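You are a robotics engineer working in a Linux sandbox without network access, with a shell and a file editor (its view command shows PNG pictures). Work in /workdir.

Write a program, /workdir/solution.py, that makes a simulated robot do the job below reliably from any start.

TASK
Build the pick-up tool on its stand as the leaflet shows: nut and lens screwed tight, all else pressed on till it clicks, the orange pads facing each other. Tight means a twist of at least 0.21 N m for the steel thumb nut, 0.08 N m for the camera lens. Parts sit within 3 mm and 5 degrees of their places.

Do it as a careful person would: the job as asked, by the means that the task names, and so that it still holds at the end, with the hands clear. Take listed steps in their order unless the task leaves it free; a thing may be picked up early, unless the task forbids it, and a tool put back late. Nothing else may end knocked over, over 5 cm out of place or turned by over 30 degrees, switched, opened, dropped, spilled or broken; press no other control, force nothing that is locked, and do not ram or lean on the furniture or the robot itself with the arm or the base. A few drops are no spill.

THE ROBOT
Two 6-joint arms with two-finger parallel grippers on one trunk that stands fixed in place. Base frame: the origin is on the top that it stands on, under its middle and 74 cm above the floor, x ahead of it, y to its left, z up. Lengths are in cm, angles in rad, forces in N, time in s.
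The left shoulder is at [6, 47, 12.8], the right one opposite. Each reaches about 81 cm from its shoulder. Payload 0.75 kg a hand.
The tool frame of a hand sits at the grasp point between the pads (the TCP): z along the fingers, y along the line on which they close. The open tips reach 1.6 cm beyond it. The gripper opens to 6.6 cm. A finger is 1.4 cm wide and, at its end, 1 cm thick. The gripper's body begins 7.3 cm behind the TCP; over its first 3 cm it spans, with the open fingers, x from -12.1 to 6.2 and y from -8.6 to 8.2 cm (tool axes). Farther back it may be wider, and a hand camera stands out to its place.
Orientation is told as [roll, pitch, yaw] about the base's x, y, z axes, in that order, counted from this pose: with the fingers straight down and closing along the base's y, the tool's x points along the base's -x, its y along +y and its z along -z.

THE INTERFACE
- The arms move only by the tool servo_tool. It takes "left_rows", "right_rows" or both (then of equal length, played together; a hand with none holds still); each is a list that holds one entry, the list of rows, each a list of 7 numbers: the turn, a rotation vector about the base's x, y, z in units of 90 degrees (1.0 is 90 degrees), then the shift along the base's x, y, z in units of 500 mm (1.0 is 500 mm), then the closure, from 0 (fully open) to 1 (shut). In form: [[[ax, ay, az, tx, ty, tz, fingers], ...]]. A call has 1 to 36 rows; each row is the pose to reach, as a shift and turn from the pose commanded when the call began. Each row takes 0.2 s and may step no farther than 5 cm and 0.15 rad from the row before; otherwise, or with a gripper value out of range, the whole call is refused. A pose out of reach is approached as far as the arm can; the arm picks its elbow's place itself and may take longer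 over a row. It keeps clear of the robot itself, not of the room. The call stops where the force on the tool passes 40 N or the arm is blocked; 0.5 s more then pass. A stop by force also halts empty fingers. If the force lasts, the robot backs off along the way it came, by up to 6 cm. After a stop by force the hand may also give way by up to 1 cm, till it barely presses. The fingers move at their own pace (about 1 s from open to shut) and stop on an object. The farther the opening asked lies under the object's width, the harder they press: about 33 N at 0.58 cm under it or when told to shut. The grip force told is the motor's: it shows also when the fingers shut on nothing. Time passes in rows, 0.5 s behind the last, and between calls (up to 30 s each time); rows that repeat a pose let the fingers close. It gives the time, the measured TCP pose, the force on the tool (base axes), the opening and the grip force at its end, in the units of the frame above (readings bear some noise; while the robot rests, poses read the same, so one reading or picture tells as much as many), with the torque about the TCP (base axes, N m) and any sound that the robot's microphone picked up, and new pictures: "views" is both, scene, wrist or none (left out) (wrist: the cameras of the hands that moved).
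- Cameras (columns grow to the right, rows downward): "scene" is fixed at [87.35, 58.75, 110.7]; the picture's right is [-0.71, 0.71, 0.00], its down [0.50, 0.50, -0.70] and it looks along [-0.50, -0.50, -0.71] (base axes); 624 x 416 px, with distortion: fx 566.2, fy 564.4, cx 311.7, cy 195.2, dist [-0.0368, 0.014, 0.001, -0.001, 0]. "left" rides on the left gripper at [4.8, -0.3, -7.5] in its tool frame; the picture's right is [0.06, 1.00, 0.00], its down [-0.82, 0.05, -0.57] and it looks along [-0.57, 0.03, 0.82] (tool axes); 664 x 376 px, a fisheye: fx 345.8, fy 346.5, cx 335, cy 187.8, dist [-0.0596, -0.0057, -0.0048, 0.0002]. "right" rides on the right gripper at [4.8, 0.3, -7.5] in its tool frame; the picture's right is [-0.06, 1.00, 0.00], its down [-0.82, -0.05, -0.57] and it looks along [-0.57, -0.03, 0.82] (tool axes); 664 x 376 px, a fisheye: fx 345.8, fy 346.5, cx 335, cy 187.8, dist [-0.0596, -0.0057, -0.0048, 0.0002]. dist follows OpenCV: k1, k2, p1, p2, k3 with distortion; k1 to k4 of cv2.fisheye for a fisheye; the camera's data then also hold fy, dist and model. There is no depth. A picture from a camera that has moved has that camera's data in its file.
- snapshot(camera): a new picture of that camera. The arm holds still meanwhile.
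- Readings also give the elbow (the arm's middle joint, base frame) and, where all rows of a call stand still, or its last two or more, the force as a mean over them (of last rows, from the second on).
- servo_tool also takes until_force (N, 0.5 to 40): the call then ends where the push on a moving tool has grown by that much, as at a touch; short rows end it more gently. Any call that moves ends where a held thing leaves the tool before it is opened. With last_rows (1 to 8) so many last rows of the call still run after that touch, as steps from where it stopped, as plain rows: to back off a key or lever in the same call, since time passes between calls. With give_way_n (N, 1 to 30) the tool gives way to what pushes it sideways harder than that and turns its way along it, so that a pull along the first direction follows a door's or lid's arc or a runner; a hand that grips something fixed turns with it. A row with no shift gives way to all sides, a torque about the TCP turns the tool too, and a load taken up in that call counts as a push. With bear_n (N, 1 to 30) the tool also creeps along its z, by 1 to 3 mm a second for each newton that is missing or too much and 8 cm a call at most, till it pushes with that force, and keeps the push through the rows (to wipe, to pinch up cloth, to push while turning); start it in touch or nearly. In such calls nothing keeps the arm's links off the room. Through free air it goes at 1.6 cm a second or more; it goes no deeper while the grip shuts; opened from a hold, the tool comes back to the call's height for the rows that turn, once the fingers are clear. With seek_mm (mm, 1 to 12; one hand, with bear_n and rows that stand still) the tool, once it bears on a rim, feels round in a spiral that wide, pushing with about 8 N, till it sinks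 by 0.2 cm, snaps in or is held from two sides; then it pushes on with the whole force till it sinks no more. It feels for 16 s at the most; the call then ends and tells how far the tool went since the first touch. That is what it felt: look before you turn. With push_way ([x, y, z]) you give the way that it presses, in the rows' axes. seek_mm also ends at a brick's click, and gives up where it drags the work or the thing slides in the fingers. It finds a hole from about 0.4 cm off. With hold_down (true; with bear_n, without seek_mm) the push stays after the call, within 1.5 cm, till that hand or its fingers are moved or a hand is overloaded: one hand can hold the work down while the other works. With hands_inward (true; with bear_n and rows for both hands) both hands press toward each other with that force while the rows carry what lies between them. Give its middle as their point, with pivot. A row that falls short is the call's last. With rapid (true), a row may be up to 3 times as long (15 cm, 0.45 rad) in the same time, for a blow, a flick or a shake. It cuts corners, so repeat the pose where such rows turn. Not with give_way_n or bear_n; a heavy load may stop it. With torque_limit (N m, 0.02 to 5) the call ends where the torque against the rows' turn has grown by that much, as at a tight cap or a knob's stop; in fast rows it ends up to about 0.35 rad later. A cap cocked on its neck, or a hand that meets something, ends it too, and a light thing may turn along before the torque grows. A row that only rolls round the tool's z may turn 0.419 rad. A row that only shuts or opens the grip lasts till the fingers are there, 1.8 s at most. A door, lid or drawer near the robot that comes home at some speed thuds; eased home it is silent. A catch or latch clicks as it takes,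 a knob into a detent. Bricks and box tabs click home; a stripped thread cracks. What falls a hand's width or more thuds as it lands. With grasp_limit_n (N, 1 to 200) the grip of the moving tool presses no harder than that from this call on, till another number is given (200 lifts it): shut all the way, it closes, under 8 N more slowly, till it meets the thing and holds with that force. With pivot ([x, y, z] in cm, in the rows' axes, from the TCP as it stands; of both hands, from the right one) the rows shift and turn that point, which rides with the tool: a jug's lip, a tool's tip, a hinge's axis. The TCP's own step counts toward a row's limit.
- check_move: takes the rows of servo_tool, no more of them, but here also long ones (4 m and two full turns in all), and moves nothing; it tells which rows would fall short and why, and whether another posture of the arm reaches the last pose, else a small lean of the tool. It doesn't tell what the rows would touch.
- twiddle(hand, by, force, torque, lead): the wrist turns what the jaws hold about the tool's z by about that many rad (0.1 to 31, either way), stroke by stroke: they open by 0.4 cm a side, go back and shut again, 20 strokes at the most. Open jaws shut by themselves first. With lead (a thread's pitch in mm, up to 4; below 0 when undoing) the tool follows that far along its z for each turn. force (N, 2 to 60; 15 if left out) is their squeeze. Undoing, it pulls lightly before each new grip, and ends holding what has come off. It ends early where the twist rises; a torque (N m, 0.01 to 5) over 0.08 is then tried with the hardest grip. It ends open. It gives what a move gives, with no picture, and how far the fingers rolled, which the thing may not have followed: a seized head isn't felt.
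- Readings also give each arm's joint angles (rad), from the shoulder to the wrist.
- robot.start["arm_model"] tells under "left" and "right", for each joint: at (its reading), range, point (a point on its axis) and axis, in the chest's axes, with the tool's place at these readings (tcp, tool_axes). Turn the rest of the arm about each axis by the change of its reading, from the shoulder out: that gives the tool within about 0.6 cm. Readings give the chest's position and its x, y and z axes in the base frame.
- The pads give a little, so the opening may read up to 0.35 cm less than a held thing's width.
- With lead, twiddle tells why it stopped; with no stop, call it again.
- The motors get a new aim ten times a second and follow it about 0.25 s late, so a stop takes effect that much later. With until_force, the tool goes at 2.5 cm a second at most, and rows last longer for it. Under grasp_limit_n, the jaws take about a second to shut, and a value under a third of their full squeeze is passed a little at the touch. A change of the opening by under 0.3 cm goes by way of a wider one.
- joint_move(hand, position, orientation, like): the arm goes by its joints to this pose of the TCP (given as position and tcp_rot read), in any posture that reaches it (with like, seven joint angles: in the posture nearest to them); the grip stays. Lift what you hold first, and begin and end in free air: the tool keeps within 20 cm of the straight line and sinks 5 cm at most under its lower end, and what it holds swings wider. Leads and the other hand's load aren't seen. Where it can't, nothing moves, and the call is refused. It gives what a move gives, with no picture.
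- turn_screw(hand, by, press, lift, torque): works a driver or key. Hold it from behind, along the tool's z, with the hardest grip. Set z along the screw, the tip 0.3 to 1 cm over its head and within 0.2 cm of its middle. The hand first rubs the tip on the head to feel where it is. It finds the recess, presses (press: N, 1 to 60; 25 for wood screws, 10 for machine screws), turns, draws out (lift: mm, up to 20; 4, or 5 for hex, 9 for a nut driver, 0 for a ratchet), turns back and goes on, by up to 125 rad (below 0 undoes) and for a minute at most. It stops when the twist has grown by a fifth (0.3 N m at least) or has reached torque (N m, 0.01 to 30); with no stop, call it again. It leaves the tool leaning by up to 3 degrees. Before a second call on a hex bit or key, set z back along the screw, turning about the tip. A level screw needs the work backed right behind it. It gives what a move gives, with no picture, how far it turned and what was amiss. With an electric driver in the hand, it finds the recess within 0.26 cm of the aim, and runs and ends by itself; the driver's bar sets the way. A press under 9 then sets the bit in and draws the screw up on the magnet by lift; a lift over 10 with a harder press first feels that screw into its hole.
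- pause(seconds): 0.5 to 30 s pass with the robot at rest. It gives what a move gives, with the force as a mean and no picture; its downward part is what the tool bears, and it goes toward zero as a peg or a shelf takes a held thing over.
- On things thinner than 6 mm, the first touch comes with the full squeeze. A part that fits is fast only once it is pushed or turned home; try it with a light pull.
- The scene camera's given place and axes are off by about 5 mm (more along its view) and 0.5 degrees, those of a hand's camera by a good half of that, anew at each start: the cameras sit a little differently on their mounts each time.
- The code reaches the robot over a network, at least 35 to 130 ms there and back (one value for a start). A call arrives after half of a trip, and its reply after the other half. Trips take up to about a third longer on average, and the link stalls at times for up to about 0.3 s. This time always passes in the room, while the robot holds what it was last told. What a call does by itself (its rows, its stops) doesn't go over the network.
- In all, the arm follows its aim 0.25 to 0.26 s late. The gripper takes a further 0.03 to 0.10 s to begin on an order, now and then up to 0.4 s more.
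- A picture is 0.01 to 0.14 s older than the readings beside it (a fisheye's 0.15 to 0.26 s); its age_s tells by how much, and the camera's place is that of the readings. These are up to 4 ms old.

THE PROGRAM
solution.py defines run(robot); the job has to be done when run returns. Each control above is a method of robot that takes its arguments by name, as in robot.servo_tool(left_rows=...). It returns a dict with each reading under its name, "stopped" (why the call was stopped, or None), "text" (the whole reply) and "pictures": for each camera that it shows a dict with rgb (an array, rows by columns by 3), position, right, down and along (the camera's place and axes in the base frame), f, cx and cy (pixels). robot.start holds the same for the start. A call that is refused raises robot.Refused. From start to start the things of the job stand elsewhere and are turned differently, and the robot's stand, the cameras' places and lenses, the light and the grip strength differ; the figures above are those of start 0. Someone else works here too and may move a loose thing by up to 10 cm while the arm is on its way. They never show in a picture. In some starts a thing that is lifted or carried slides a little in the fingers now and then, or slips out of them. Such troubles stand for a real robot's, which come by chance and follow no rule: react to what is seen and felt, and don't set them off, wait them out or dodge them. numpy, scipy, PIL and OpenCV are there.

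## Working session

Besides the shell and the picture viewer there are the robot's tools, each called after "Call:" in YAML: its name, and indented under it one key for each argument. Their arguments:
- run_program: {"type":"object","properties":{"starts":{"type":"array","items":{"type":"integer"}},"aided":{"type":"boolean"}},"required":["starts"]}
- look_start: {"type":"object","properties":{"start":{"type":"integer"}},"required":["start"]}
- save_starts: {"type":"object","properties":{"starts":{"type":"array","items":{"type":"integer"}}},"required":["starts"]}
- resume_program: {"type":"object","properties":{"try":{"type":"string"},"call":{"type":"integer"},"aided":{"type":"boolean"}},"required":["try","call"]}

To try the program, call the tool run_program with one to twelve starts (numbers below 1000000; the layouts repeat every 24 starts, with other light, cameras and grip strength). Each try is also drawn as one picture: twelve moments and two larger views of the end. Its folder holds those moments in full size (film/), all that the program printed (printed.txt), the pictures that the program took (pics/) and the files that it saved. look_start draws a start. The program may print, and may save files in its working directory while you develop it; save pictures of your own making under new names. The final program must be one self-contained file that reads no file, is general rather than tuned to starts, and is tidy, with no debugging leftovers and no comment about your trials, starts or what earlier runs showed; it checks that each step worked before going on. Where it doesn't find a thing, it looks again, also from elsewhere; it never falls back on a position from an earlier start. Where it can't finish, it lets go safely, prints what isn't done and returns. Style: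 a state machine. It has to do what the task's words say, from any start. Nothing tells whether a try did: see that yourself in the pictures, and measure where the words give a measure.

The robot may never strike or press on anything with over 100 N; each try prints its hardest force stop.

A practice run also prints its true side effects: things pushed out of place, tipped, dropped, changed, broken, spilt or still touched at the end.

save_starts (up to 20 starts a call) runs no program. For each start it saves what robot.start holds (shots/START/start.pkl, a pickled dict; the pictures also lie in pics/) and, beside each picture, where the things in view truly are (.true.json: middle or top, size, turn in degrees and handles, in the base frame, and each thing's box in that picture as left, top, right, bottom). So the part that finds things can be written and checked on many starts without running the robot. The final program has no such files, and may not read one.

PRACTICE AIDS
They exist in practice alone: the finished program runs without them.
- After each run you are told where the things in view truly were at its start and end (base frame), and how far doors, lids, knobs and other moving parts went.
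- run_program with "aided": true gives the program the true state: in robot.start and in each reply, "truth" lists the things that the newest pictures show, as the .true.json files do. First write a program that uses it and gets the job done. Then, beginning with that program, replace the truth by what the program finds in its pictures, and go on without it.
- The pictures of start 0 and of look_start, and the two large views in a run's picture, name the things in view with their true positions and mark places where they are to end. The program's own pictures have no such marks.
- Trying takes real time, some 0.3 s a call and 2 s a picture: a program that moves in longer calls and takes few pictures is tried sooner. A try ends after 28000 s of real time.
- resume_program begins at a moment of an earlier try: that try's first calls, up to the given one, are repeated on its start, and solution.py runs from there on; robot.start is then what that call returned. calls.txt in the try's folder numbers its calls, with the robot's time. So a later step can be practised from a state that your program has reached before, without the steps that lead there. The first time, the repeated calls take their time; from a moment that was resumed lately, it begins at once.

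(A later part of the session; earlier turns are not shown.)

```bash
cd /workdir && cat src/f_arm.py src/a_base.py src/b_models.py
```

```text
# ----------------------------------------------------------------------------------------
# An arm: readings, its camera, and motion in spite of soft joints
# ----------------------------------------------------------------------------------------

FULL_OPENING = 6.6
TIP = 1.5
MOST_ROWS = 36


class Trouble(Exception):
    """A step did not go as it should."""


class Arm:
    DEAD_BAND = np.array([5, 10, 4.5, 3, 2.5, 5]) * 1e-3
    STIFFNESS = np.array([85, 265, 227, 48, 42, 10.4])
    OFFSETS = np.array([1.5, 1.5, 1.5, 1.5, 1.5, 4.0]) * DEG
    WOBBLE = np.array([0.06, 0.08, 0.08, 0.15, 0.15, 0.2]) * DEG

    def __init__(self, robot, side, belief):
        self.robot, self.side, self.belief = robot, side, belief
        self.sign = 1 if side == "left" else -1
        self.shoulder = np.array([6.0, 47.0 * self.sign, 12.8])
        self.lens = Lens(robot.start["pictures"][side])
        axes = np.array([[0.06 * self.sign, 0.998, 0], [-0.817, 0.049 * self.sign, -0.575],
                         [-0.574, 0.034 * self.sign, 0.818]]).T
        self.mount = pose((4.75, -0.29 * self.sign, -7.55), Rotation.from_matrix(axes).as_matrix())
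        self.offsets, self.wobble, self.lead, self.sag = np.zeros((4, 6))
        self.closure, self.q, self.held, self.width = 0.0, None, None, 0.0
        self.snaps = self.pops = 0
        belief.reset(self, block_diag(np.diag(self.OFFSETS ** 2), np.diag(self.WOBBLE ** 2), spread(0.3, 0.25)))
        self.take(robot.start)
        self.aim = joints_for(self.shoulder, pose(robot.start[side + "_position"], DOWN))
        self.free = True

    def correct(self, change):
        self.offsets = self.offsets + change[:6]
        self.wobble = self.wobble + change[6:12]
        self.mount = moved(self.mount, change[12:])

    def take(self, reply):
        """Notes the readings; the farther the joints have moved, the less is known of their wobble."""
        side = self.side
        rotation = Rotation.from_euler("xyz", reply[side + "_tcp_rot"]).as_matrix() @ DOWN
        q = joints_for(self.shoulder, pose(reply[side + "_position"], rotation))
        if self.q is not None:
            way = np.abs(q - self.q)
            kept = np.exp(-way / 0.15 - way.max() / 0.6)
            self.wobble = self.wobble * kept
            noise = np.r_[np.ones(6) * way.max() * (0.015 * DEG) ** 2, (1 - kept ** 2) * self.WOBBLE ** 2, np.zeros(6)]
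            self.belief.evolve(self, np.r_[np.ones(6), kept, np.ones(6)], np.diag(noise))
        self.q, self.reply = q, reply
        self.opening = reply[side + "_gripper_width"]
        return reply

    @property
    def tool(self):
        return self.tool_at(self.q)

    def tool_at(self, q):
        return chain(self.shoulder, q + self.offsets + self.wobble)[0]

    def joints(self, tool):
        """The readings at which the tool truly has this pose."""
        return joints_for(self.shoulder, tool) - self.offsets - self.wobble

    def joint_twists(self, frame):
        """How the tool moves with each joint, as twists in the axes of a frame."""
        _, points, axes = chain(self.shoulder, self.q + self.offsets + self.wobble)
        return adjoint(inverse(frame)) @ np.c_[axes, np.cross(points, axes)].T

    def sight(self, thing):
        """The thing's pose as the camera should see it, and how that depends on what the belief holds."""
        if thing.holder is self:
            seen_at, by_joints = inverse(self.mount) @ thing.at, np.zeros((6, 6))
        else:
            seen_at, by_joints = inverse(self.tool @ self.mount) @ thing.at, self.joint_twists(thing.at)
        return seen_at, {thing: np.eye(6), self: -np.hstack([by_joints, by_joints, adjoint(inverse(seen_at))])}

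    def look(self):
        picture = self.robot.snapshot(camera=self.side)["pictures"][self.side]
        return View(picture, self.lens, self.mount, self.opening)

    def rows(self, path):
        start = chain(self.shoulder, self.aim)[0]
        rows, before = [], np.zeros(3)
        for q in path:
            tool = chain(self.shoulder, q)[0]
            vector = turn_vector(tool[:3, :3] @ start[:3, :3].T)
            before = min(vector, vector - 2 * np.pi * unit(vector), key=lambda v: np.linalg.norm(v - before))
            rows.append(np.r_[before / (np.pi / 2), (tool[:3, 3] - start[:3, 3]) / 50, self.closure].tolist())
        return {self.side + "_rows": [rows]}

    def paced(self, start, stops, share=1.0):
        """The stops, with as many rows between them as keep each step within a share of what a row may take."""
        path = []
        for end in stops:
            tools = [chain(self.shoulder, q)[0] for q in np.linspace(start, end, 2 + int(np.abs(end - start).max() / 0.2))]
            steps = np.array([twist_between(a, b) for a, b in zip(tools, tools[1:])])
            turning = 0.4 if np.abs(end - start)[:5].max() < 1e-9 else 0.14
            longest = max(np.linalg.norm(steps[:, :3], axis=1).max() / turning, np.linalg.norm(steps[:, 3:], axis=1).max() / 4.6)
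            path += list(np.linspace(start, end, 2 + int(len(steps) * longest / share))[1:])
            start = end
        return path

    def play(self, path, **options):
        """Moves the joints' aim along a path; true if it was run to its end."""
        path = self.paced(self.aim, path)
        for first in range(0, len(path), MOST_ROWS):
            part = path[first:first + MOST_ROWS]
            reply = self.take(self.robot.servo_tool(**self.rows(part), views="none", **options))
            stopped = bool(reply["stopped"]) or "out of reach" in reply["text"]
            self.aim, self.free = self.q if stopped else part[-1], False
            heard = reply.get("heard") or ""
            self.snaps, self.pops = self.snaps + heard.count("snap"), self.pops + heard.count("pop")
            if self.held and (self.opening < 0.55 * self.width or "left the tool" in (reply["stopped"] or "")):
                raise Trouble(f"the {self.part_with().kind} slipped out of the {self.side} hand")
            if stopped:
                return False
        return True

    def part_with(self):
        """Notes that the hand no longer holds its part; gives the part."""
        part, self.held = self.held, None
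        part.at, part.holder = self.tool @ part.at, None
        return part

    def aims(self, path):
        """The aims that take the joints along a path: ahead of them by their sag and their dead band."""
        if self.free:
            self.sag = self.aim - self.q - self.lead
        aims = []
        for before, q in zip([self.q] + path, path):
            self.lead = np.clip(self.lead + 3 * (q - before), -self.DEAD_BAND, self.DEAD_BAND)
            aims.append(q + self.lead + self.sag)
        return aims

    def follow(self, path, holds=1, **options):
        """Moves the joints along a path in free air; true if they got to its end."""
        aims = self.aims(path)
        self.free = self.play(aims + aims[-1:] * holds, **options)
        return self.free

    def load(self, force):
        """How far the aim must be from the joints for the hand to push with a force."""
        return force @ self.joint_twists(pose(self.tool[:3, 3]))[3:] / 100 / self.STIFFNESS

    def nudge(self, shift, yaw=0.0):
        """The joints' change for a short shift of the fingertips by the shoulder's lift and the wrist alone.

        Unlike a straight move, it keeps its line even where a joint sticks or the hand is held up.
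        """
        joints, change = [1, 3, 4, 5], np.zeros(6)
        twists = self.joint_twists(pose(apply(self.tool, Z * TIP)))
        change[joints] = np.linalg.solve(twists[2:, joints], np.r_[yaw, shift])
        return change

    def ramp(self, aim, rows, holds=1, **options):
        return self.play(list(np.linspace(self.aim, aim, rows + 1)[1:]) + [aim] * holds, **options)

    def roll(self, angle, rows=1, holds=0, **options):
        return self.ramp(self.aim + np.r_[np.zeros(5), angle], rows, holds, **options)

    def reset_aim(self):
        """Makes the aim known again by naming a pose outright."""
        goal = chain(self.shoulder, self.q + self.sag)[0]
        angles = Rotation.from_matrix(goal[:3, :3] @ DOWN).as_euler("xyz")
        aim = self.q + self.sag
        self.take(self.robot.joint_move(hand=self.side, position=goal[:3, 3].tolist(), orientation=angles.tolist(),
                                        like=list(self.reply[self.side + "_joint angles"])))
        self.aim, self.free = aim, False

    def line(self, goal, step, start=None):
        """Joint readings along a straight line to a pose."""
        start = self.tool if start is None else start
        shift, turning = goal[:3, 3] - start[:3, 3], turn_vector(goal[:3, :3] @ start[:3, :3].T)
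        n = int(max(np.linalg.norm(shift) / step, np.linalg.norm(turning) / 0.11)) + 1
        return [self.joints(pose(start[:3, 3] + shift * k / n, turn(turning * k / n) @ start[:3, :3]))
                for k in range(1, n + 1)]

    def glide(self, goal, step=3.0, **options):
        return self.follow(self.line(goal, step), **options)

    def can_follow(self, path, more=()):
        few = [path[k] for k in np.unique(np.linspace(0, len(path) - 1, 30).astype(int))] + list(more)
        try:
            return "every row is in reach" in self.robot.check_move(**self.rows(np.array(few) + self.sag))["text"]
        except self.robot.Refused:
            return False

    def hold(self, rows, **options):
        free = self.free
        done = self.play([self.aim] * rows, **options)
        self.free = free and done
        return done

    def grip(self, opening, **options):
        self.set_jaws(opening)
        return self.hold(1, **options)

    def set_jaws(self, opening):
        """Sets the opening that the next rows ask for."""
        self.closure = float(np.clip(1 - opening / FULL_OPENING, 0, 1))

    # Moves near and in touch

    def reaching(self, point, tip=Z * TIP):
        """The hand's pose, shifted so that a point of it lies at a point of the room."""
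        return pose(point - apply(self.tool, tip)) @ self.tool

    def miss(self, goal):
        """The shift that the fingertips, or the foot of what they hold, still lack to a pose."""
        foot = self.held.at[:3, 3] if self.held else Z * TIP
        return apply(goal, foot) - apply(self.tool, foot)

    def hover(self, goal, height):
        """Goes to where the shoulder's lift alone will bring the hand down to a pose, and comes there from above."""
        high, low = (self.joints(goal) + self.nudge(Z * h) for h in (height + 1.5, height))
        rows = len(self.line(raised(goal, height + 1.5), 0.5))
        self.follow([*np.linspace(self.q, high, rows + 1)[1:], *np.linspace(high, low, 6)[1:]], holds=1)

    def steer(self, goal, drop, guided):
        """The joints' change that lets the hand down and halves its sideways miss; a guided hand is left some slack."""
        aside, yaw = self.miss(goal)[:2], yaw_of(goal @ inverse(self.tool))
        aside = unit(aside) * max(0, np.linalg.norm(aside) - 0.1 * guided)
        return self.nudge(np.r_[aside / 2, -drop], np.sign(yaw) * max(0, abs(yaw) - 0.015 * guided) / 2)

    def sink(self, goal, guide=0.0):
        """Lets the hand down in short steps; true if it got to a pose or something clicked.

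        Below the height of the guide, what it holds is led by what it enters.
        """
        snaps, lowest, patience = self.snaps, -self.miss(goal)[2], 8
        while (height := -self.miss(goal)[2]) > 0.06 and self.snaps == snaps:
            if height < lowest - 0.1:
                lowest, patience = height, max(patience, 5)
            if not patience or not self.ramp(self.aim + self.steer(goal, 0.2 * (patience > 2), height < guide), 2, 0):
                return False
            patience -= 1
        return True

    def rise(self, height):
        """Takes the fingertips straight off what they press on, without dragging it sideways."""
        self.ramp(self.aim + self.nudge(Z * height), int(height / 0.3), 0)

    def press(self, goal, most):
        """Pushes down ever harder, with at most this force, till something clicks or the hand is at a pose."""
        rest, snaps, height, force = self.aim, self.snaps, -self.miss(goal)[2], 3
        while force <= most and height > 0 and self.snaps == snaps:
            if not self.ramp(rest + self.load(-Z * force), 2):
                break
            before, height = height, -self.miss(goal)[2]
            rest = rest + self.steer(goal, before - height, True)
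            force += 3 * (before - height < 0.1)
        self.ramp(rest, 2, 0)
from collections import namedtuple
from enum import Enum
from functools import cache
from itertools import product

import cv2
import numpy as np
from numpy.lib.stride_tricks import sliding_window_view
from scipy.linalg import block_diag
from scipy.ndimage import distance_transform_edt
from scipy.spatial.transform import Rotation

# ----------------------------------------------------------------------------------------
# Poses (4x4 matrices, cm) and twists (turn, shift)
# ----------------------------------------------------------------------------------------

DEG = np.pi / 180
X, Y, Z = np.eye(3)
DOWN = np.diag([-1.0, 1.0, -1.0])


def turn(vector):
    return cv2.Rodrigues(np.asarray(vector, float))[0]


def turn_vector(matrix):
    return Rotation.from_matrix(matrix).as_rotvec()


def pose(position=(0, 0, 0), rotation=None):
    out = np.eye(4)
    out[:3, 3] = position
    if rotation is not None:
        out[:3, :3] = rotation
    return out


def flat(x, y, z=0.0, yaw=0.0):
    return pose((x, y, z), turn(Z * yaw))


def inverse(p):
    return pose(-p[:3, :3].T @ p[:3, 3], p[:3, :3].T)


def apply(p, points):
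    return np.asarray(points, float) @ p[:3, :3].T + p[:3, 3]


def moved(p, twist):
    """The pose after a twist given in its own axes."""
    return p @ pose(twist[3:], turn(twist[:3]))


def twist_between(a, b):
    d = inverse(a) @ b
    return np.r_[turn_vector(d[:3, :3]), d[:3, 3]]


def adjoint(p):
    """Carries a twist from the axes of p into the axes that p is given in."""
    out = np.zeros((6, 6))
    out[:3, :3] = out[3:, 3:] = p[:3, :3]
    out[3:, :3] = np.cross(p[:3, 3], p[:3, :3].T).T
    return out


def yaw_of(p):
    return np.arctan2(p[1, 0], p[0, 0])


def wrap(angle, period=2 * np.pi):
    return (angle + period / 2) % period - period / 2


def unit(v):
    return v / (np.linalg.norm(v, axis=-1, keepdims=True) + 1e-12)


def spaced(start, end, pitch):
    return np.linspace(start, end, int(np.ceil((end - start) / pitch)) + 1)


def spread(turns_deg, shifts):
    """Covariance of a twist from its standard deviations."""
    return np.diag(np.r_[np.ones(3) * turns_deg * DEG, np.ones(3) * shifts] ** 2)
TABLE_COLOUR = np.array([110.0, 140.0, 170.0])
COLOURS = {  # side, top
    "alu": ((90, 91, 92), (172, 173, 176)),
    "grey": ((70, 72, 75), (119, 122, 123)),
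    "steel": ((70, 84, 98), (178, 180, 180)),
    "stand": ((45, 53, 63), (75, 85, 100)),
    "black": ((28, 33, 38), (52, 55, 57)),
    "white": ((140, 148, 153), (215, 223, 234)),
    "red": ((115, 38, 41), (175, 68, 66)),
    "blue": ((33, 65, 135), (66, 108, 192)),
    "green": ((35, 90, 52), (70, 153, 92)),
    "orange": ((165, 85, 40), (190, 118, 66)),
    "brass": ((80, 78, 45), (168, 142, 68)),
    "yellow": ((138, 133, 36), (175, 170, 75)),
    "glass": ((62, 67, 110), (62, 67, 110)),
    "slate": ((58, 73, 93), (128, 136, 148)),
    "socket": ((33, 34, 35), (68, 70, 71)),
    "hole": ((50, 50, 53), (50, 50, 53)),
}
MATERIALS = list(COLOURS)
FACE_COLOURS = np.array(list(COLOURS.values()), float)


def both(make):
    return make(-1) + make(1)


def coupling(colour):
    return disc("steel", 1.39, 0, 1.44) + disc(colour, 1.39, 1.44, 2.5) + disc("hole", 0.56, 2.5, 2.51)


def nipple(colour, x):
    return disc(colour, 1.76, 0.8, 0.82, x, -3.8) + disc("brass", 0.6, 0.8, 1.7, x, -3.8)


STAND_TOP = 4.3
MODELS = {
    "stand": (box("stand", 16.3, 9.0, 0, 0.8) + disc("stand", 4.7, 0.8, 3.45) + disc("steel", 6.2, 3.45, STAND_TOP)
              + disc("steel", 0.6, STAND_TOP, 7.96) + disc("steel", 0.44, STAND_TOP, 5.55, 0, 2.6)
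              + box("yellow", 7.0, 1.25, 0.8, 0.81, 0, -3.6)
              + both(lambda s: box("stand", 0.95, 7.95, 0.8, STAND_TOP, 7.2 * s)
                     + box("stand", 2.0, 1.8, 0, 0.35, 9.15 * s))),
    "plate": (box("alu", 19, 9.6, 0, 0.8) + disc("alu", 3.8, 0.8, 2.4) + disc("hole", 0.66, 2.4, 2.41)
              + disc("hole", 0.6, 0.8, 0.81, 0, 2.6) + nipple("red", -2.6) + nipple("blue", 0.8)
              + rim("alu", 4.7, 4.7, 0.3, 0.8, 1.4, -6.6) + rim("alu", 5.9, 3.3, 0.3, 0.8, 1.4, 6.2, -1.8)
              + rim("alu", 5.7, 2.5, 0.3, 0.8, 1.4, 6.2, 3.3)),
    "nut": disc("steel", 1.6, 0, 0.7) + disc("steel", 2.75, 0.7, 1.9) + disc("hole", 0.64, 1.9, 1.91),
    "blue coupling": coupling("blue"),
    "red coupling": coupling("red"),
    "vacuum block": (box("brass", 5, 1.8, 0, 2.33)
                     + both(lambda s: disc("steel", 1.0, 2.33, 5.39, 1.6 * s) + disc("steel", 0.44, 5.39, 6.1, 1.6 * s))),
    "gripper body": (box("slate", 5.2, 2.6, 0, 4.0)
                     + both(lambda s: rim("socket", 1.64, 2.04, 0.28, 4.0, 4.8, 1.6 * s)
                            + box("black", 3.8, 0.02, 2.2, 2.8, 0, 1.3 * s))),
    "camera": (box("black", 4, 4, 0, 4.42) + disc("steel", 3.42, 4.42, 5.0, bore=2.58)
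               + both(lambda s: box("yellow", 2.65, 0.02, 1.94, 3.17, 0, 2 * s)
                      + box("yellow", 0.02, 2.65, 1.94, 3.17, 2 * s))),
    "lens": (disc("black", 2.5, 0, 0.83) + disc("black", 3.87, 0.83, 2.09) + disc("black", 3.35, 2.09, 3.3)
             + disc("black", 3.35, 3.3, 3.6, bore=2.84) + disc("glass", 2.84, 3.3, 3.31)),
    "cup": disc("green", 1.34, 0, 1.14) + disc("green", 1.52, 1.14, 1.71) + disc("green", 1.82, 1.71, 1.9),
    "finger": box("steel", 0.98, 1.38, 0, 4.4) + box("orange", 0.31, 1.38, 2.87, 4.4, 0.645),
    "ring light": (disc("black", 5.78, 0, 0.94, bore=3.5) + disc("black", 5.1, 0.94, 1.6, bore=3.5)
                   + disc("yellow", 4.65, 1.6, 1.61, bore=3.96)),
    "diffuser": disc("white", 5.77, 0, 0.75, bore=5.3) + disc("white", 5.77, 0.75, 1.1, bore=3.15),
    "rest": box("grey", 9, 4, 0, 0.45) + both(lambda s: rim("grey", 1.8, 2.25, 0.3, 0.45, 1.4, 2.15 * s)),
    "pole": disc("alu", 11.5, 0, 4.5) + disc("black", 9.5, 4.5, 12) + disc("slate", 6, 12, 90),
    "arm base": disc("black", 20, 0, 1.5) + disc("black", 14, 1.5, 17),
}
SHAPES = {kind: Shape(pieces) for kind, pieces in MODELS.items()}
```

```bash
cd /workdir && cat src/h_plan.py src/i_plan.py
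```

```text
# ----------------------------------------------------------------------------------------
# Room for the hand, reach, routes and the choice of grips
# ----------------------------------------------------------------------------------------

JOINT_LOW = np.array([-2.95, -1.75, 0.25, -2.9, 0.2, -2.9])
JOINT_HIGH = np.array([2.95, 1.18, 2.86, 2.9, 2.14, 2.9])
ROUND = np.arange(24) * 15 * DEG
HALVES, QUARTERS = ROUND[::12], ROUND[::6]

# How a part is gripped (height of the fingertips on it, yaws of the hand); the turns that leave it looking the
# same; how far above its seat it first meets its counterpart, and below what height it is surely in; and the
# opening with which the fingertips can press on its top.
Handling = namedtuple("Handling", "tips yaws turns entry inside pressing")
HANDLING = {
    "plate": Handling(1.05, ROUND, [0.0], 3.7, 0.8, None),
    "nut": Handling(0.6, ROUND, ROUND, 1.25, 0.95, None),
    "blue coupling": Handling(0.9, ROUND, ROUND, 0.9, 0.75, 0.1),
    "red coupling": Handling(0.9, ROUND, ROUND, 0.9, 0.75, 0.1),
    "vacuum block": Handling(1.0, QUARTERS, HALVES, 0.6, 0.3, None),
    "gripper body": Handling(1.8, QUARTERS, HALVES, 0.6, 0.3, None),
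    "camera": Handling(2.2, QUARTERS, QUARTERS, 0.6, 0.3, None),
    "lens": Handling(0.85, ROUND, ROUND, 0.55, 0.48, None),
    "cup": Handling(0.5, ROUND, ROUND, 0.7, 0.55, 0.1),
    "finger": Handling(2.2, QUARTERS, [0.0], 0.8, 0.6, 0.1),
    "ring light": Handling(0.25, ROUND, ROUND, 1.5, 1.1, 4.0),
    "diffuser": Handling(0.25, ROUND, ROUND, 0.7, 0.55, 4.0),
}
HANDLES = {"plate": Shape(disc("alu", 3.8, 0, 2.4))}
LYING_GRIPS = {"finger": 3.55, "blue coupling": 1.8, "red coupling": 1.8, "cup": 1.4, "gripper body": 3.0, "camera": 3.2}

# How far above its seat a screwed part's thread starts, and its pitch; the squeeze and the twist for running
# it down; the squeeze and the twists to try for in tightening it.
Thread = namedtuple("Thread", "start pitch squeeze snug hard tight")
THREADS = {"nut": Thread(0.6, 0.1, 18, 0.08, 200, (0.26, 0.24, 0.22)), "lens": Thread(0.3, 0.1, 7, 0.05, 14, (0.11, 0.1, 0.09))}


def downward(x, y, z, yaw, lean=0.0):
    """A tool pose with the camera looking along the yaw; a positive lean swings the fingers back toward it."""
    return pose((x, y, z), turn(Z * yaw) @ turn(Y * lean) @ DOWN)


def raised(p, height):
    return flat(0, 0, height) @ p


def above(tool, height):
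    """The hand lifted, and drawn back if it leans so that its camera would lose sight of what is below."""
    return pose(height * (Z - tool[:3, 2] * (1, 1, 0) * (tool[2, 0] < 0))) @ tool


def top_of(shape, at):
    return at[2, 3] - shape.lowest(-at[:3, :3])


def span(shape, grip):
    """Where the two pads of a hand meet a shape, along the line on which they close."""
    pad = apply(grip, [(x, 0, z) for x in np.linspace(-0.6, 0.6, 5) for z in np.linspace(-0.6, TIP - 0.05, 12)])
    eyes = apply(grip, [(0, -200, 0), (0, 200, 0)])
    return [side * 200 * (1 - shape.cast(eye, pad - eye)[0].min()) for side, eye in zip((-1, 1), eyes)]


def grips(kind, at, lean):
    """The hand's poses, in a part's frame, that take it as it stands or lies; each with the width held."""
    how, shape, axis = HANDLING[kind], SHAPES[kind], at[:3, 2]
    floor = at[2, 3] + shape.lowest(at[:3, :3])
    if abs(axis[2]) > 0.8:
        height = how.tips + 0.7 if axis[2] > 0 else max(shape.middle[2], shape.high[2] - 1.5)
        ways = [(yaw + yaw_of(at), height) for yaw in how.yaws]
    else:
        heights = [LYING_GRIPS.get(kind, how.tips + 0.7), 0.9 * shape.middle[2]]
        ways = product(QUARTERS + np.arctan2(axis[1], axis[0]), heights)
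    for yaw, height in ways:
        tool = downward(*apply(at, (0, 0, height)), yaw, lean) @ flat(0, 0, 0.7 - TIP)
        tool = raised(tool, max(0, floor + 0.15 - apply(tool, jaw_points(2))[:, 2].min()))
        low, high = span(HANDLES.get(kind, shape), inverse(at) @ tool)
        if 0.5 < high - low < FULL_OPENING - 0.6:
            yield inverse(at) @ tool @ flat(0, (low + high) / 2), high - low


@cache
def jaw_points(opening):
    points = []
    for z in (TIP, 0.9, 0.0, -1.2, -2.4, -3.6, -4.8, -6.0):
        up = TIP - z
        thickness = np.clip(0.3 + 0.6 * up, 1.0, 3.4)
        xs = np.linspace(min(-0.7, -0.1 - 0.17 * up), 0.9 + (0.24 if z > -3.6 else 0.32) * up, 4)
        points += [(x, side * (opening / 2 + y), z) for x in xs for y in np.linspace(0, thickness, 4) for side in (-1, 1)]
    return np.array(points)


BODY_POINTS = np.array([(x, y, z) for z, pitch in ((-7.3, 1.6), (-11.0, 3.3))
                        for xs, ys in (((-12.1, 6.2), (-3.0, 3.0)), ((-3.0, 3.3), (-8.6, 8.6)))
                        for x in spaced(*xs, pitch) for y in spaced(*ys, pitch)]
                       + [(x, y, z) for z in (-14, -17, -20) for x in (-3.5, 0, 3.5) for y in (-3.5, 0, 3.5)])


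def forearm_points(arm, q):
    elbow, wrist = chain(arm.shoulder, q)[1][2:4]
    return np.linspace(wrist, elbow, 16)[:10] - Z * 3.5


class Obstacles:
    """The things that a hand must keep off, and the surroundings that it should."""

    def __init__(self, things, surroundings):
        self.solids = [(*thing.footprint(), thing) for thing in things]
        self.surroundings = surroundings

    def room(self, points, stretch=1, guarded=0.0):
        """The least distance between the points and the things; the robot's own parts may count as farther off."""
        least = 9.0
        middle = (points.min(0) + points.max(0))[:2] / 2
        radius = np.linalg.norm(points[:, :2] - middle, axis=1).max()
        lowest = points[:, 2].min()
        for shape, at, thing in self.solids:
            if np.hypot(*(at[:2, 3] - middle)) < radius + shape.radius + 4 and lowest < at[2, 3] + shape.high[2] + 4:
                local = apply(inverse(at), points)
                distance = shape.distance(local, stretch)
                if thing.base:
                    distance = np.where(local[:, 2] < 0, np.maximum(distance, -local[:, 2]), distance)
                least = min(least, distance.min() + guarded * (thing.kind in ("pole", "arm base")))
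        return least


def strain(arm, tool):
    """A cost for the joints' nearness to their ends; infinite beyond them."""
    q = arm.joints(tool)
    margin = np.minimum(q - JOINT_LOW, JOINT_HIGH - q)
    if margin.min() < 0:
        return np.inf
    margin[2] = min(q[2] - JOINT_LOW[2], 5 * (JOINT_HIGH[2] - q[2]))
    return np.maximum(0, 1 - margin / (0.3, 0.1, 0.8, 0.3, 0.15, 0.8)) ** 2 @ (1, 1, 4, 1, 1, 1)


def hand_cost(arm, tool, opening, obstacles):
    """A cost for a pose of the hand among the obstacles; infinite where it cannot be."""
    cost = strain(arm, tool)
    body, jaws = apply(tool, BODY_POINTS), apply(tool, jaw_points(round(opening, 1)))
    if cost == np.inf or body[:, 2].min() < 0.3 or jaws[:, 2].min() < -0.1:
        return np.inf
    jaw_room = obstacles.room(jaws, 3, 1.5)
    if jaw_room < 0.05:
        return np.inf
    body_room = min(obstacles.room(body, 1, 1.5), obstacles.room(forearm_points(arm, arm.joints(tool)), 1, 1.5) - 1.5)
    if body_room < 1:
        return np.inf
    body_room = min(body_room, body[:, 2].min() + 1.5, obstacles.surroundings.room(body))
    return cost + 9 * max(0, 1 - jaw_room / 1.1) ** 2 + 8 * max(0, 1 - body_room / 4) ** 2


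def within_reach(arm, tool):
    """The pose, drawn toward the shoulder if the arm would be stretched there."""
    wrist = tool[:3, 3] - tool[:3, 2] * HAND - arm.shoulder
    allowed = np.sqrt(max(58.8 ** 2 - wrist[2] ** 2, 1.0))
    return flat(*wrist[:2] * min(0, allowed / np.hypot(*wrist[:2]) - 1)) @ tool


def routes(arm, goal, obstacles):
    """Paths of joint readings that take the hand and what it holds over the things to a pose, the best first."""
    points = np.vstack([jaw_points(round(arm.opening, 1))[::5], BODY_POINTS])
    if arm.held:
        points = np.vstack([points, apply(arm.held.at, arm.held.shape.hull)])

    def clearance(q):
        placed = apply(arm.tool_at(q), points)
        return min(obstacles.room(placed), obstacles.surroundings.room(placed), placed[:, 2].min())

    ends = [arm.tool, goal]
    at_ends = [clearance(arm.joints(end)) for end in ends]

    def want(q):
        """How much nearer to the things a pose is than it should be, so far from the route's ends."""
        away = [np.linalg.norm((arm.tool_at(q) - end)[:2, 3]) for end in ends]
        return min(2.5, *(np.array(at_ends) + 0.4 * np.array(away))) - clearance(q)

    narrow = []
    for detour in (None, (26, 20), (24, 36)):
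        for height in (0, 10, 14, 18, 22, 27):
            stops = [raised(end, max(0, height - end[2, 3])) for end in ends]
            if detour:
                middle = arm.tool_at((arm.q + arm.joints(goal)) / 2)
                stops.insert(1, pose((detour[0], detour[1] * arm.sign, max(height, 10)), middle[:3, :3]))
            stops = [within_reach(arm, stop) for stop in stops]
            across = arm.paced(arm.joints(stops[0]), [arm.joints(stop) for stop in stops[1:]], 0.8)
            path = arm.line(stops[0], 3.0) + across + arm.line(goal, 3.0, stops[-1])
            wanting = max(want(q) for q in path)
            if wanting < 0.2:
                yield path
            elif wanting < 2 and min(map(clearance, path)) > min(0.5, *at_ends) - 0.1:
                narrow.append((wanting + 0.2 * len(narrow), path))
    yield from (path for _, path in sorted(narrow, key=lambda entry: entry[0]))
# ----------------------------------------------------------------------------------------
# Choosing the hand and the grip for a part
# ----------------------------------------------------------------------------------------


class Seat(namedtuple("Seat", "base place")):
    """A pose on a thing, or on the bench if there is no base."""

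    def at(self, height=0.0):
        return raised(self.base.at @ self.place if self.base else self.place, height)

    def turned(self, angle):
        return Seat(self.base, self.place @ flat(0, 0, 0, angle))


Plan = namedtuple("Plan", "cost arm part grip width seat")
LEANS = (0, -12, 12, -24, 24, -36)
STEEP_LEANS = (28, 32, -48, -52, -56, -60)
NARROW = ("vacuum block", "gripper body", "finger")


def priced(plans, price):
    """The plans that have a price, with it added to their cost; the cheapest first."""
    plans = (plan._replace(cost=plan.cost + price(plan)) for plan in plans)
    return sorted((plan for plan in plans if plan.cost < np.inf), key=lambda plan: plan.cost)


def key_of(arm, tool):
    return (arm, *np.round(tool[:3].ravel(), 2))


@cache
def over_bench(lean):
    """A leaning hand, as low as it may go."""
    tool = downward(0, 0, 0, 0, lean * DEG)
    return raised(tool, -min(apply(tool, jaw_points(2))[:, 2].min() - 0.1, apply(tool, BODY_POINTS)[:, 2].min() - 0.7))


def puttings(kind, grip):
    """The best way each to put a held part down so that it will stand, lie, or stay upside down: cost and pose."""
    shape, best = SHAPES[kind], {}
    rests = [(tilt_of(poses[0]), 10 * DEG) for poses in resting_poses(kind)]
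    rests[0] = (0.0, max(4 * DEG, shape.tipping - 17 * DEG))
    for lean in range(-88, 37, 4):
        at = over_bench(lean) @ inverse(grip)
        for tilt, margin in rests:
            if abs(tilt_of(at) - tilt) < margin:
                drop, turnings = at[2, 3] + shape.lowest(at[:3, :3]), round(tilt / (90 * DEG))
                cost = 20 * turnings + abs(tilt_of(at) - tilt) / (4 * DEG) + 4 * max(drop, 0)
                if drop < 1.2 * shape.radius - 0.3 and cost < best.get(turnings, [np.inf])[0]:
                    best[turnings] = cost, flat(*-apply(at, shape.middle)[:2], max(-drop, 0)) @ at
    return best.values()


class Planner:
    """Plans for one part, among the things as they stand now and any that are still to come."""

    def __init__(self, cell, part, to_come=()):
        self.cell, self.part, self.how = cell, part, HANDLING[part.kind]
        self.obstacles = cell.obstacles(more=to_come)
        self.picking_costs, self.onward_costs, self.verdicts = {}, {}, {}

    def mounting(self, seat, detour):
        """The best way to put the part on a seat, or to move it first if that saves more than the cost of a detour."""
        leans = LEANS[:1] if self.part.kind in THREADS else LEANS
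        placings = priced(self.holds(flat(0, 0), leans, seat), self.placing_cost)
        turned = [plan._replace(grip=flat(0, 0, 0, angle) @ plan.grip, seat=seat.turned(-angle))
                  for plan in placings for angle in self.how.turns if tilt_of(self.part.at) < 30 * DEG]
        direct = self.best_allowed(priced(turned, self.picking_cost))
        if not placings or direct and direct.cost < placings[0].cost + detour + 4:
            return direct
        move = self.best_allowed(priced(self.movings(placings), lambda plan: detour))
        return min(filter(None, (direct, move)), key=lambda plan: plan.cost, default=None)

    def gripping(self):
        """The best way to grip the part where it is."""
        holds = self.holds(self.part.at, LEANS + STEEP_LEANS, Seat(None, self.part.at))
        return self.best_allowed(priced(holds, self.picking_cost))

    def holds(self, at, leans, seat=None):
        """The ways to hold the part if it stands so; leaning costs, and so does gripping a narrow part endwise."""
        kind = self.part.kind
        return [Plan(min((lean / 12) ** 2, abs(lean) / 6) + 3 * (kind in NARROW and at[2, 2] > 0.8 > abs(grip[1, 1])),
                     arm, self.part, grip, width, seat)
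                for lean in leans for grip, width in grips(kind, at, lean * DEG) for arm in self.cell.arms]

    def picking_cost(self, plan):
        """The cost of taking the part so; dearer where a like try has failed."""
        tool = self.part.at @ plan.grip
        key = key_of(plan.arm, tool)
        if key not in self.picking_costs:
            failures = sum(arm is plan.arm and np.sum(was[:3, :3] * tool[:3, :3]) > 2.8 for arm, was in self.cell.failed)
            opening = min(plan.width + 1.2, FULL_OPENING)
            self.picking_costs[key] = hand_cost(plan.arm, tool, opening, self.obstacles) + 3 * failures
        return self.picking_costs[key]

    def placing_cost(self, plan):
        """The cost of holding the part on its seat; the camera should see the stand, and a thread needs room to turn."""
        arm, kind, tool = plan.arm, self.part.kind, plan.seat.at() @ plan.grip
        cost = strain(arm, raised(tool, self.how.entry + 1))
        if cost == np.inf:
            return cost
        opening, obstacles = plan.width + 0.8, self.cell.obstacles(self.part, [Thing(kind, plan.seat.at())])
        cost += hand_cost(arm, tool, opening, obstacles)
        if plan.seat.base:
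            points = [(x, y, STAND_TOP) for x in range(-9, 10, 3) for y in (-4, 0, 4)]
            pixels = arm.lens.project(apply(inverse(tool @ arm.mount) @ self.cell.all_of("stand")[0].at, points))
            cost += 1.5 * (1 - np.mean((pixels > (60, 0)).all(1) & (pixels < (600, 230)).all(1)))
        if plan.seat.base and kind in THREADS and cost < np.inf:
            cost += 3 * strain(arm, raised(tool, 2))
            cost += sum(hand_cost(arm, tool @ flat(0, 0, 0, roll), opening + 0.3, obstacles) for roll in (-0.9, 0.9)) / 4
        return cost

    def guard_cost(self, arm, tool):
        """A cost for a pose that the robot's guard against meeting itself barely allows; infinite if it does not."""
        key = key_of(arm, tool)
        if key not in self.verdicts and len(self.verdicts) < 90:
            allowed = self.cell.allowed
            self.verdicts[key] = np.inf if not allowed(arm, tool) else 0 if allowed(arm, tool, 0.7) else 4
        return self.verdicts.get(key, np.inf)

    def best_allowed(self, plans):
        best = None
        for plan in plans:
            if best and plan.cost >= best.cost:
                break
            cost = plan.cost
            for at in (self.part.at, plan.seat.at()):
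                cost += self.guard_cost(plan.arm, at @ plan.grip) if cost < np.inf else 0
            if cost < (best.cost if best else np.inf):
                best = plan._replace(cost=cost)
        return best

    def free_spots(self):
        """Spots all over the bench where the part can be put, each with a cost for its nearness to other things."""
        obstacles, spots = self.cell.obstacles(self.part), []
        grid = [np.array([[x, y, 0.2]]) for x in range(14, 37, 2) for y in range(-30, 31, 2)]
        rooms = [min(obstacles.room(spot, 0.1), obstacles.surroundings.room(spot) - 4) - self.part.shape.radius for spot in grid]
        costs = [max(0, 6 - room) + np.hypot(spot[0, 0] - 24, spot[0, 1] / 2) / 10 for room, spot in zip(rooms, grid)]
        for k in np.argsort(costs):
            if rooms[k] > 1 and len(spots) < 14 and all(np.linalg.norm(grid[k][0, :2] - spot) > 5 for _, spot in spots):
                spots.append((costs[k], grid[k][0, :2]))
        return spots

    def onward_cost(self, spot, at, stands, placings):
        """How hard it would be to go on from where the part is put down: to mount it, or else to stand it up."""
        yaw = yaw_of(at) if stands else np.arctan2(at[1, 2], at[0, 2])
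        key = (*spot, round(yaw / (15 * DEG)), stands)
        if key not in self.onward_costs:
            if stands:
                period = 2 * np.pi / len(self.how.turns)
                yaws = [yaw + period * round(wrap(yaw_of(plan.seat.at()) - yaw) / period) for plan in placings]
                costs = [plan.cost + strain(plan.arm, flat(*spot, 0, yaw) @ plan.grip) for plan, yaw in zip(placings, yaws)]
            else:
                costs = [hand_cost(arm, downward(*spot, 2, yaw, 28 * DEG), 3, self.obstacles) for arm in self.cell.arms]
            self.onward_costs[key] = min(min(costs, default=0), 40)
        return self.onward_costs[key]

    def movings(self, placings):
        """The ways to put the part on a free spot, more upright than it is if that can be, and handy for what follows."""
        placings = [plan for arm in self.cell.arms for plan in [plan for plan in placings if plan.arm is arm][:6]]
        picks = priced(self.holds(self.part.at, LEANS + STEEP_LEANS), self.picking_cost)
        ways = sorted(((plan.cost + cost, at, plan) for plan in picks for cost, at in puttings(self.part.kind, plan.grip)),
                      key=lambda way: way[0])
        spots, plans, taken = self.free_spots(), [], []
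        for cost, at, plan in ways:
            if taken.count(plan.arm) < 6 and len(self.verdicts) < 70 and self.guard_cost(plan.arm, self.part.at @ plan.grip) < np.inf:
                taken.append(plan.arm)
                for crowding, spot in spots:
                    for place in (flat(*spot, 0, yaw) @ at for yaw in ROUND[::2]):
                        if strain(plan.arm, place @ plan.grip) < 5:
                            onward = self.onward_cost(spot, place, cost - plan.cost < 20, placings)
                            plans.append(plan._replace(cost=cost + crowding + onward, seat=Seat(None, place)))
        likely = sorted(plans, key=lambda plan: plan.cost + 2 * strain(plan.arm, plan.seat.place @ plan.grip))
        return priced(likely[:250], self.placing_cost)
```

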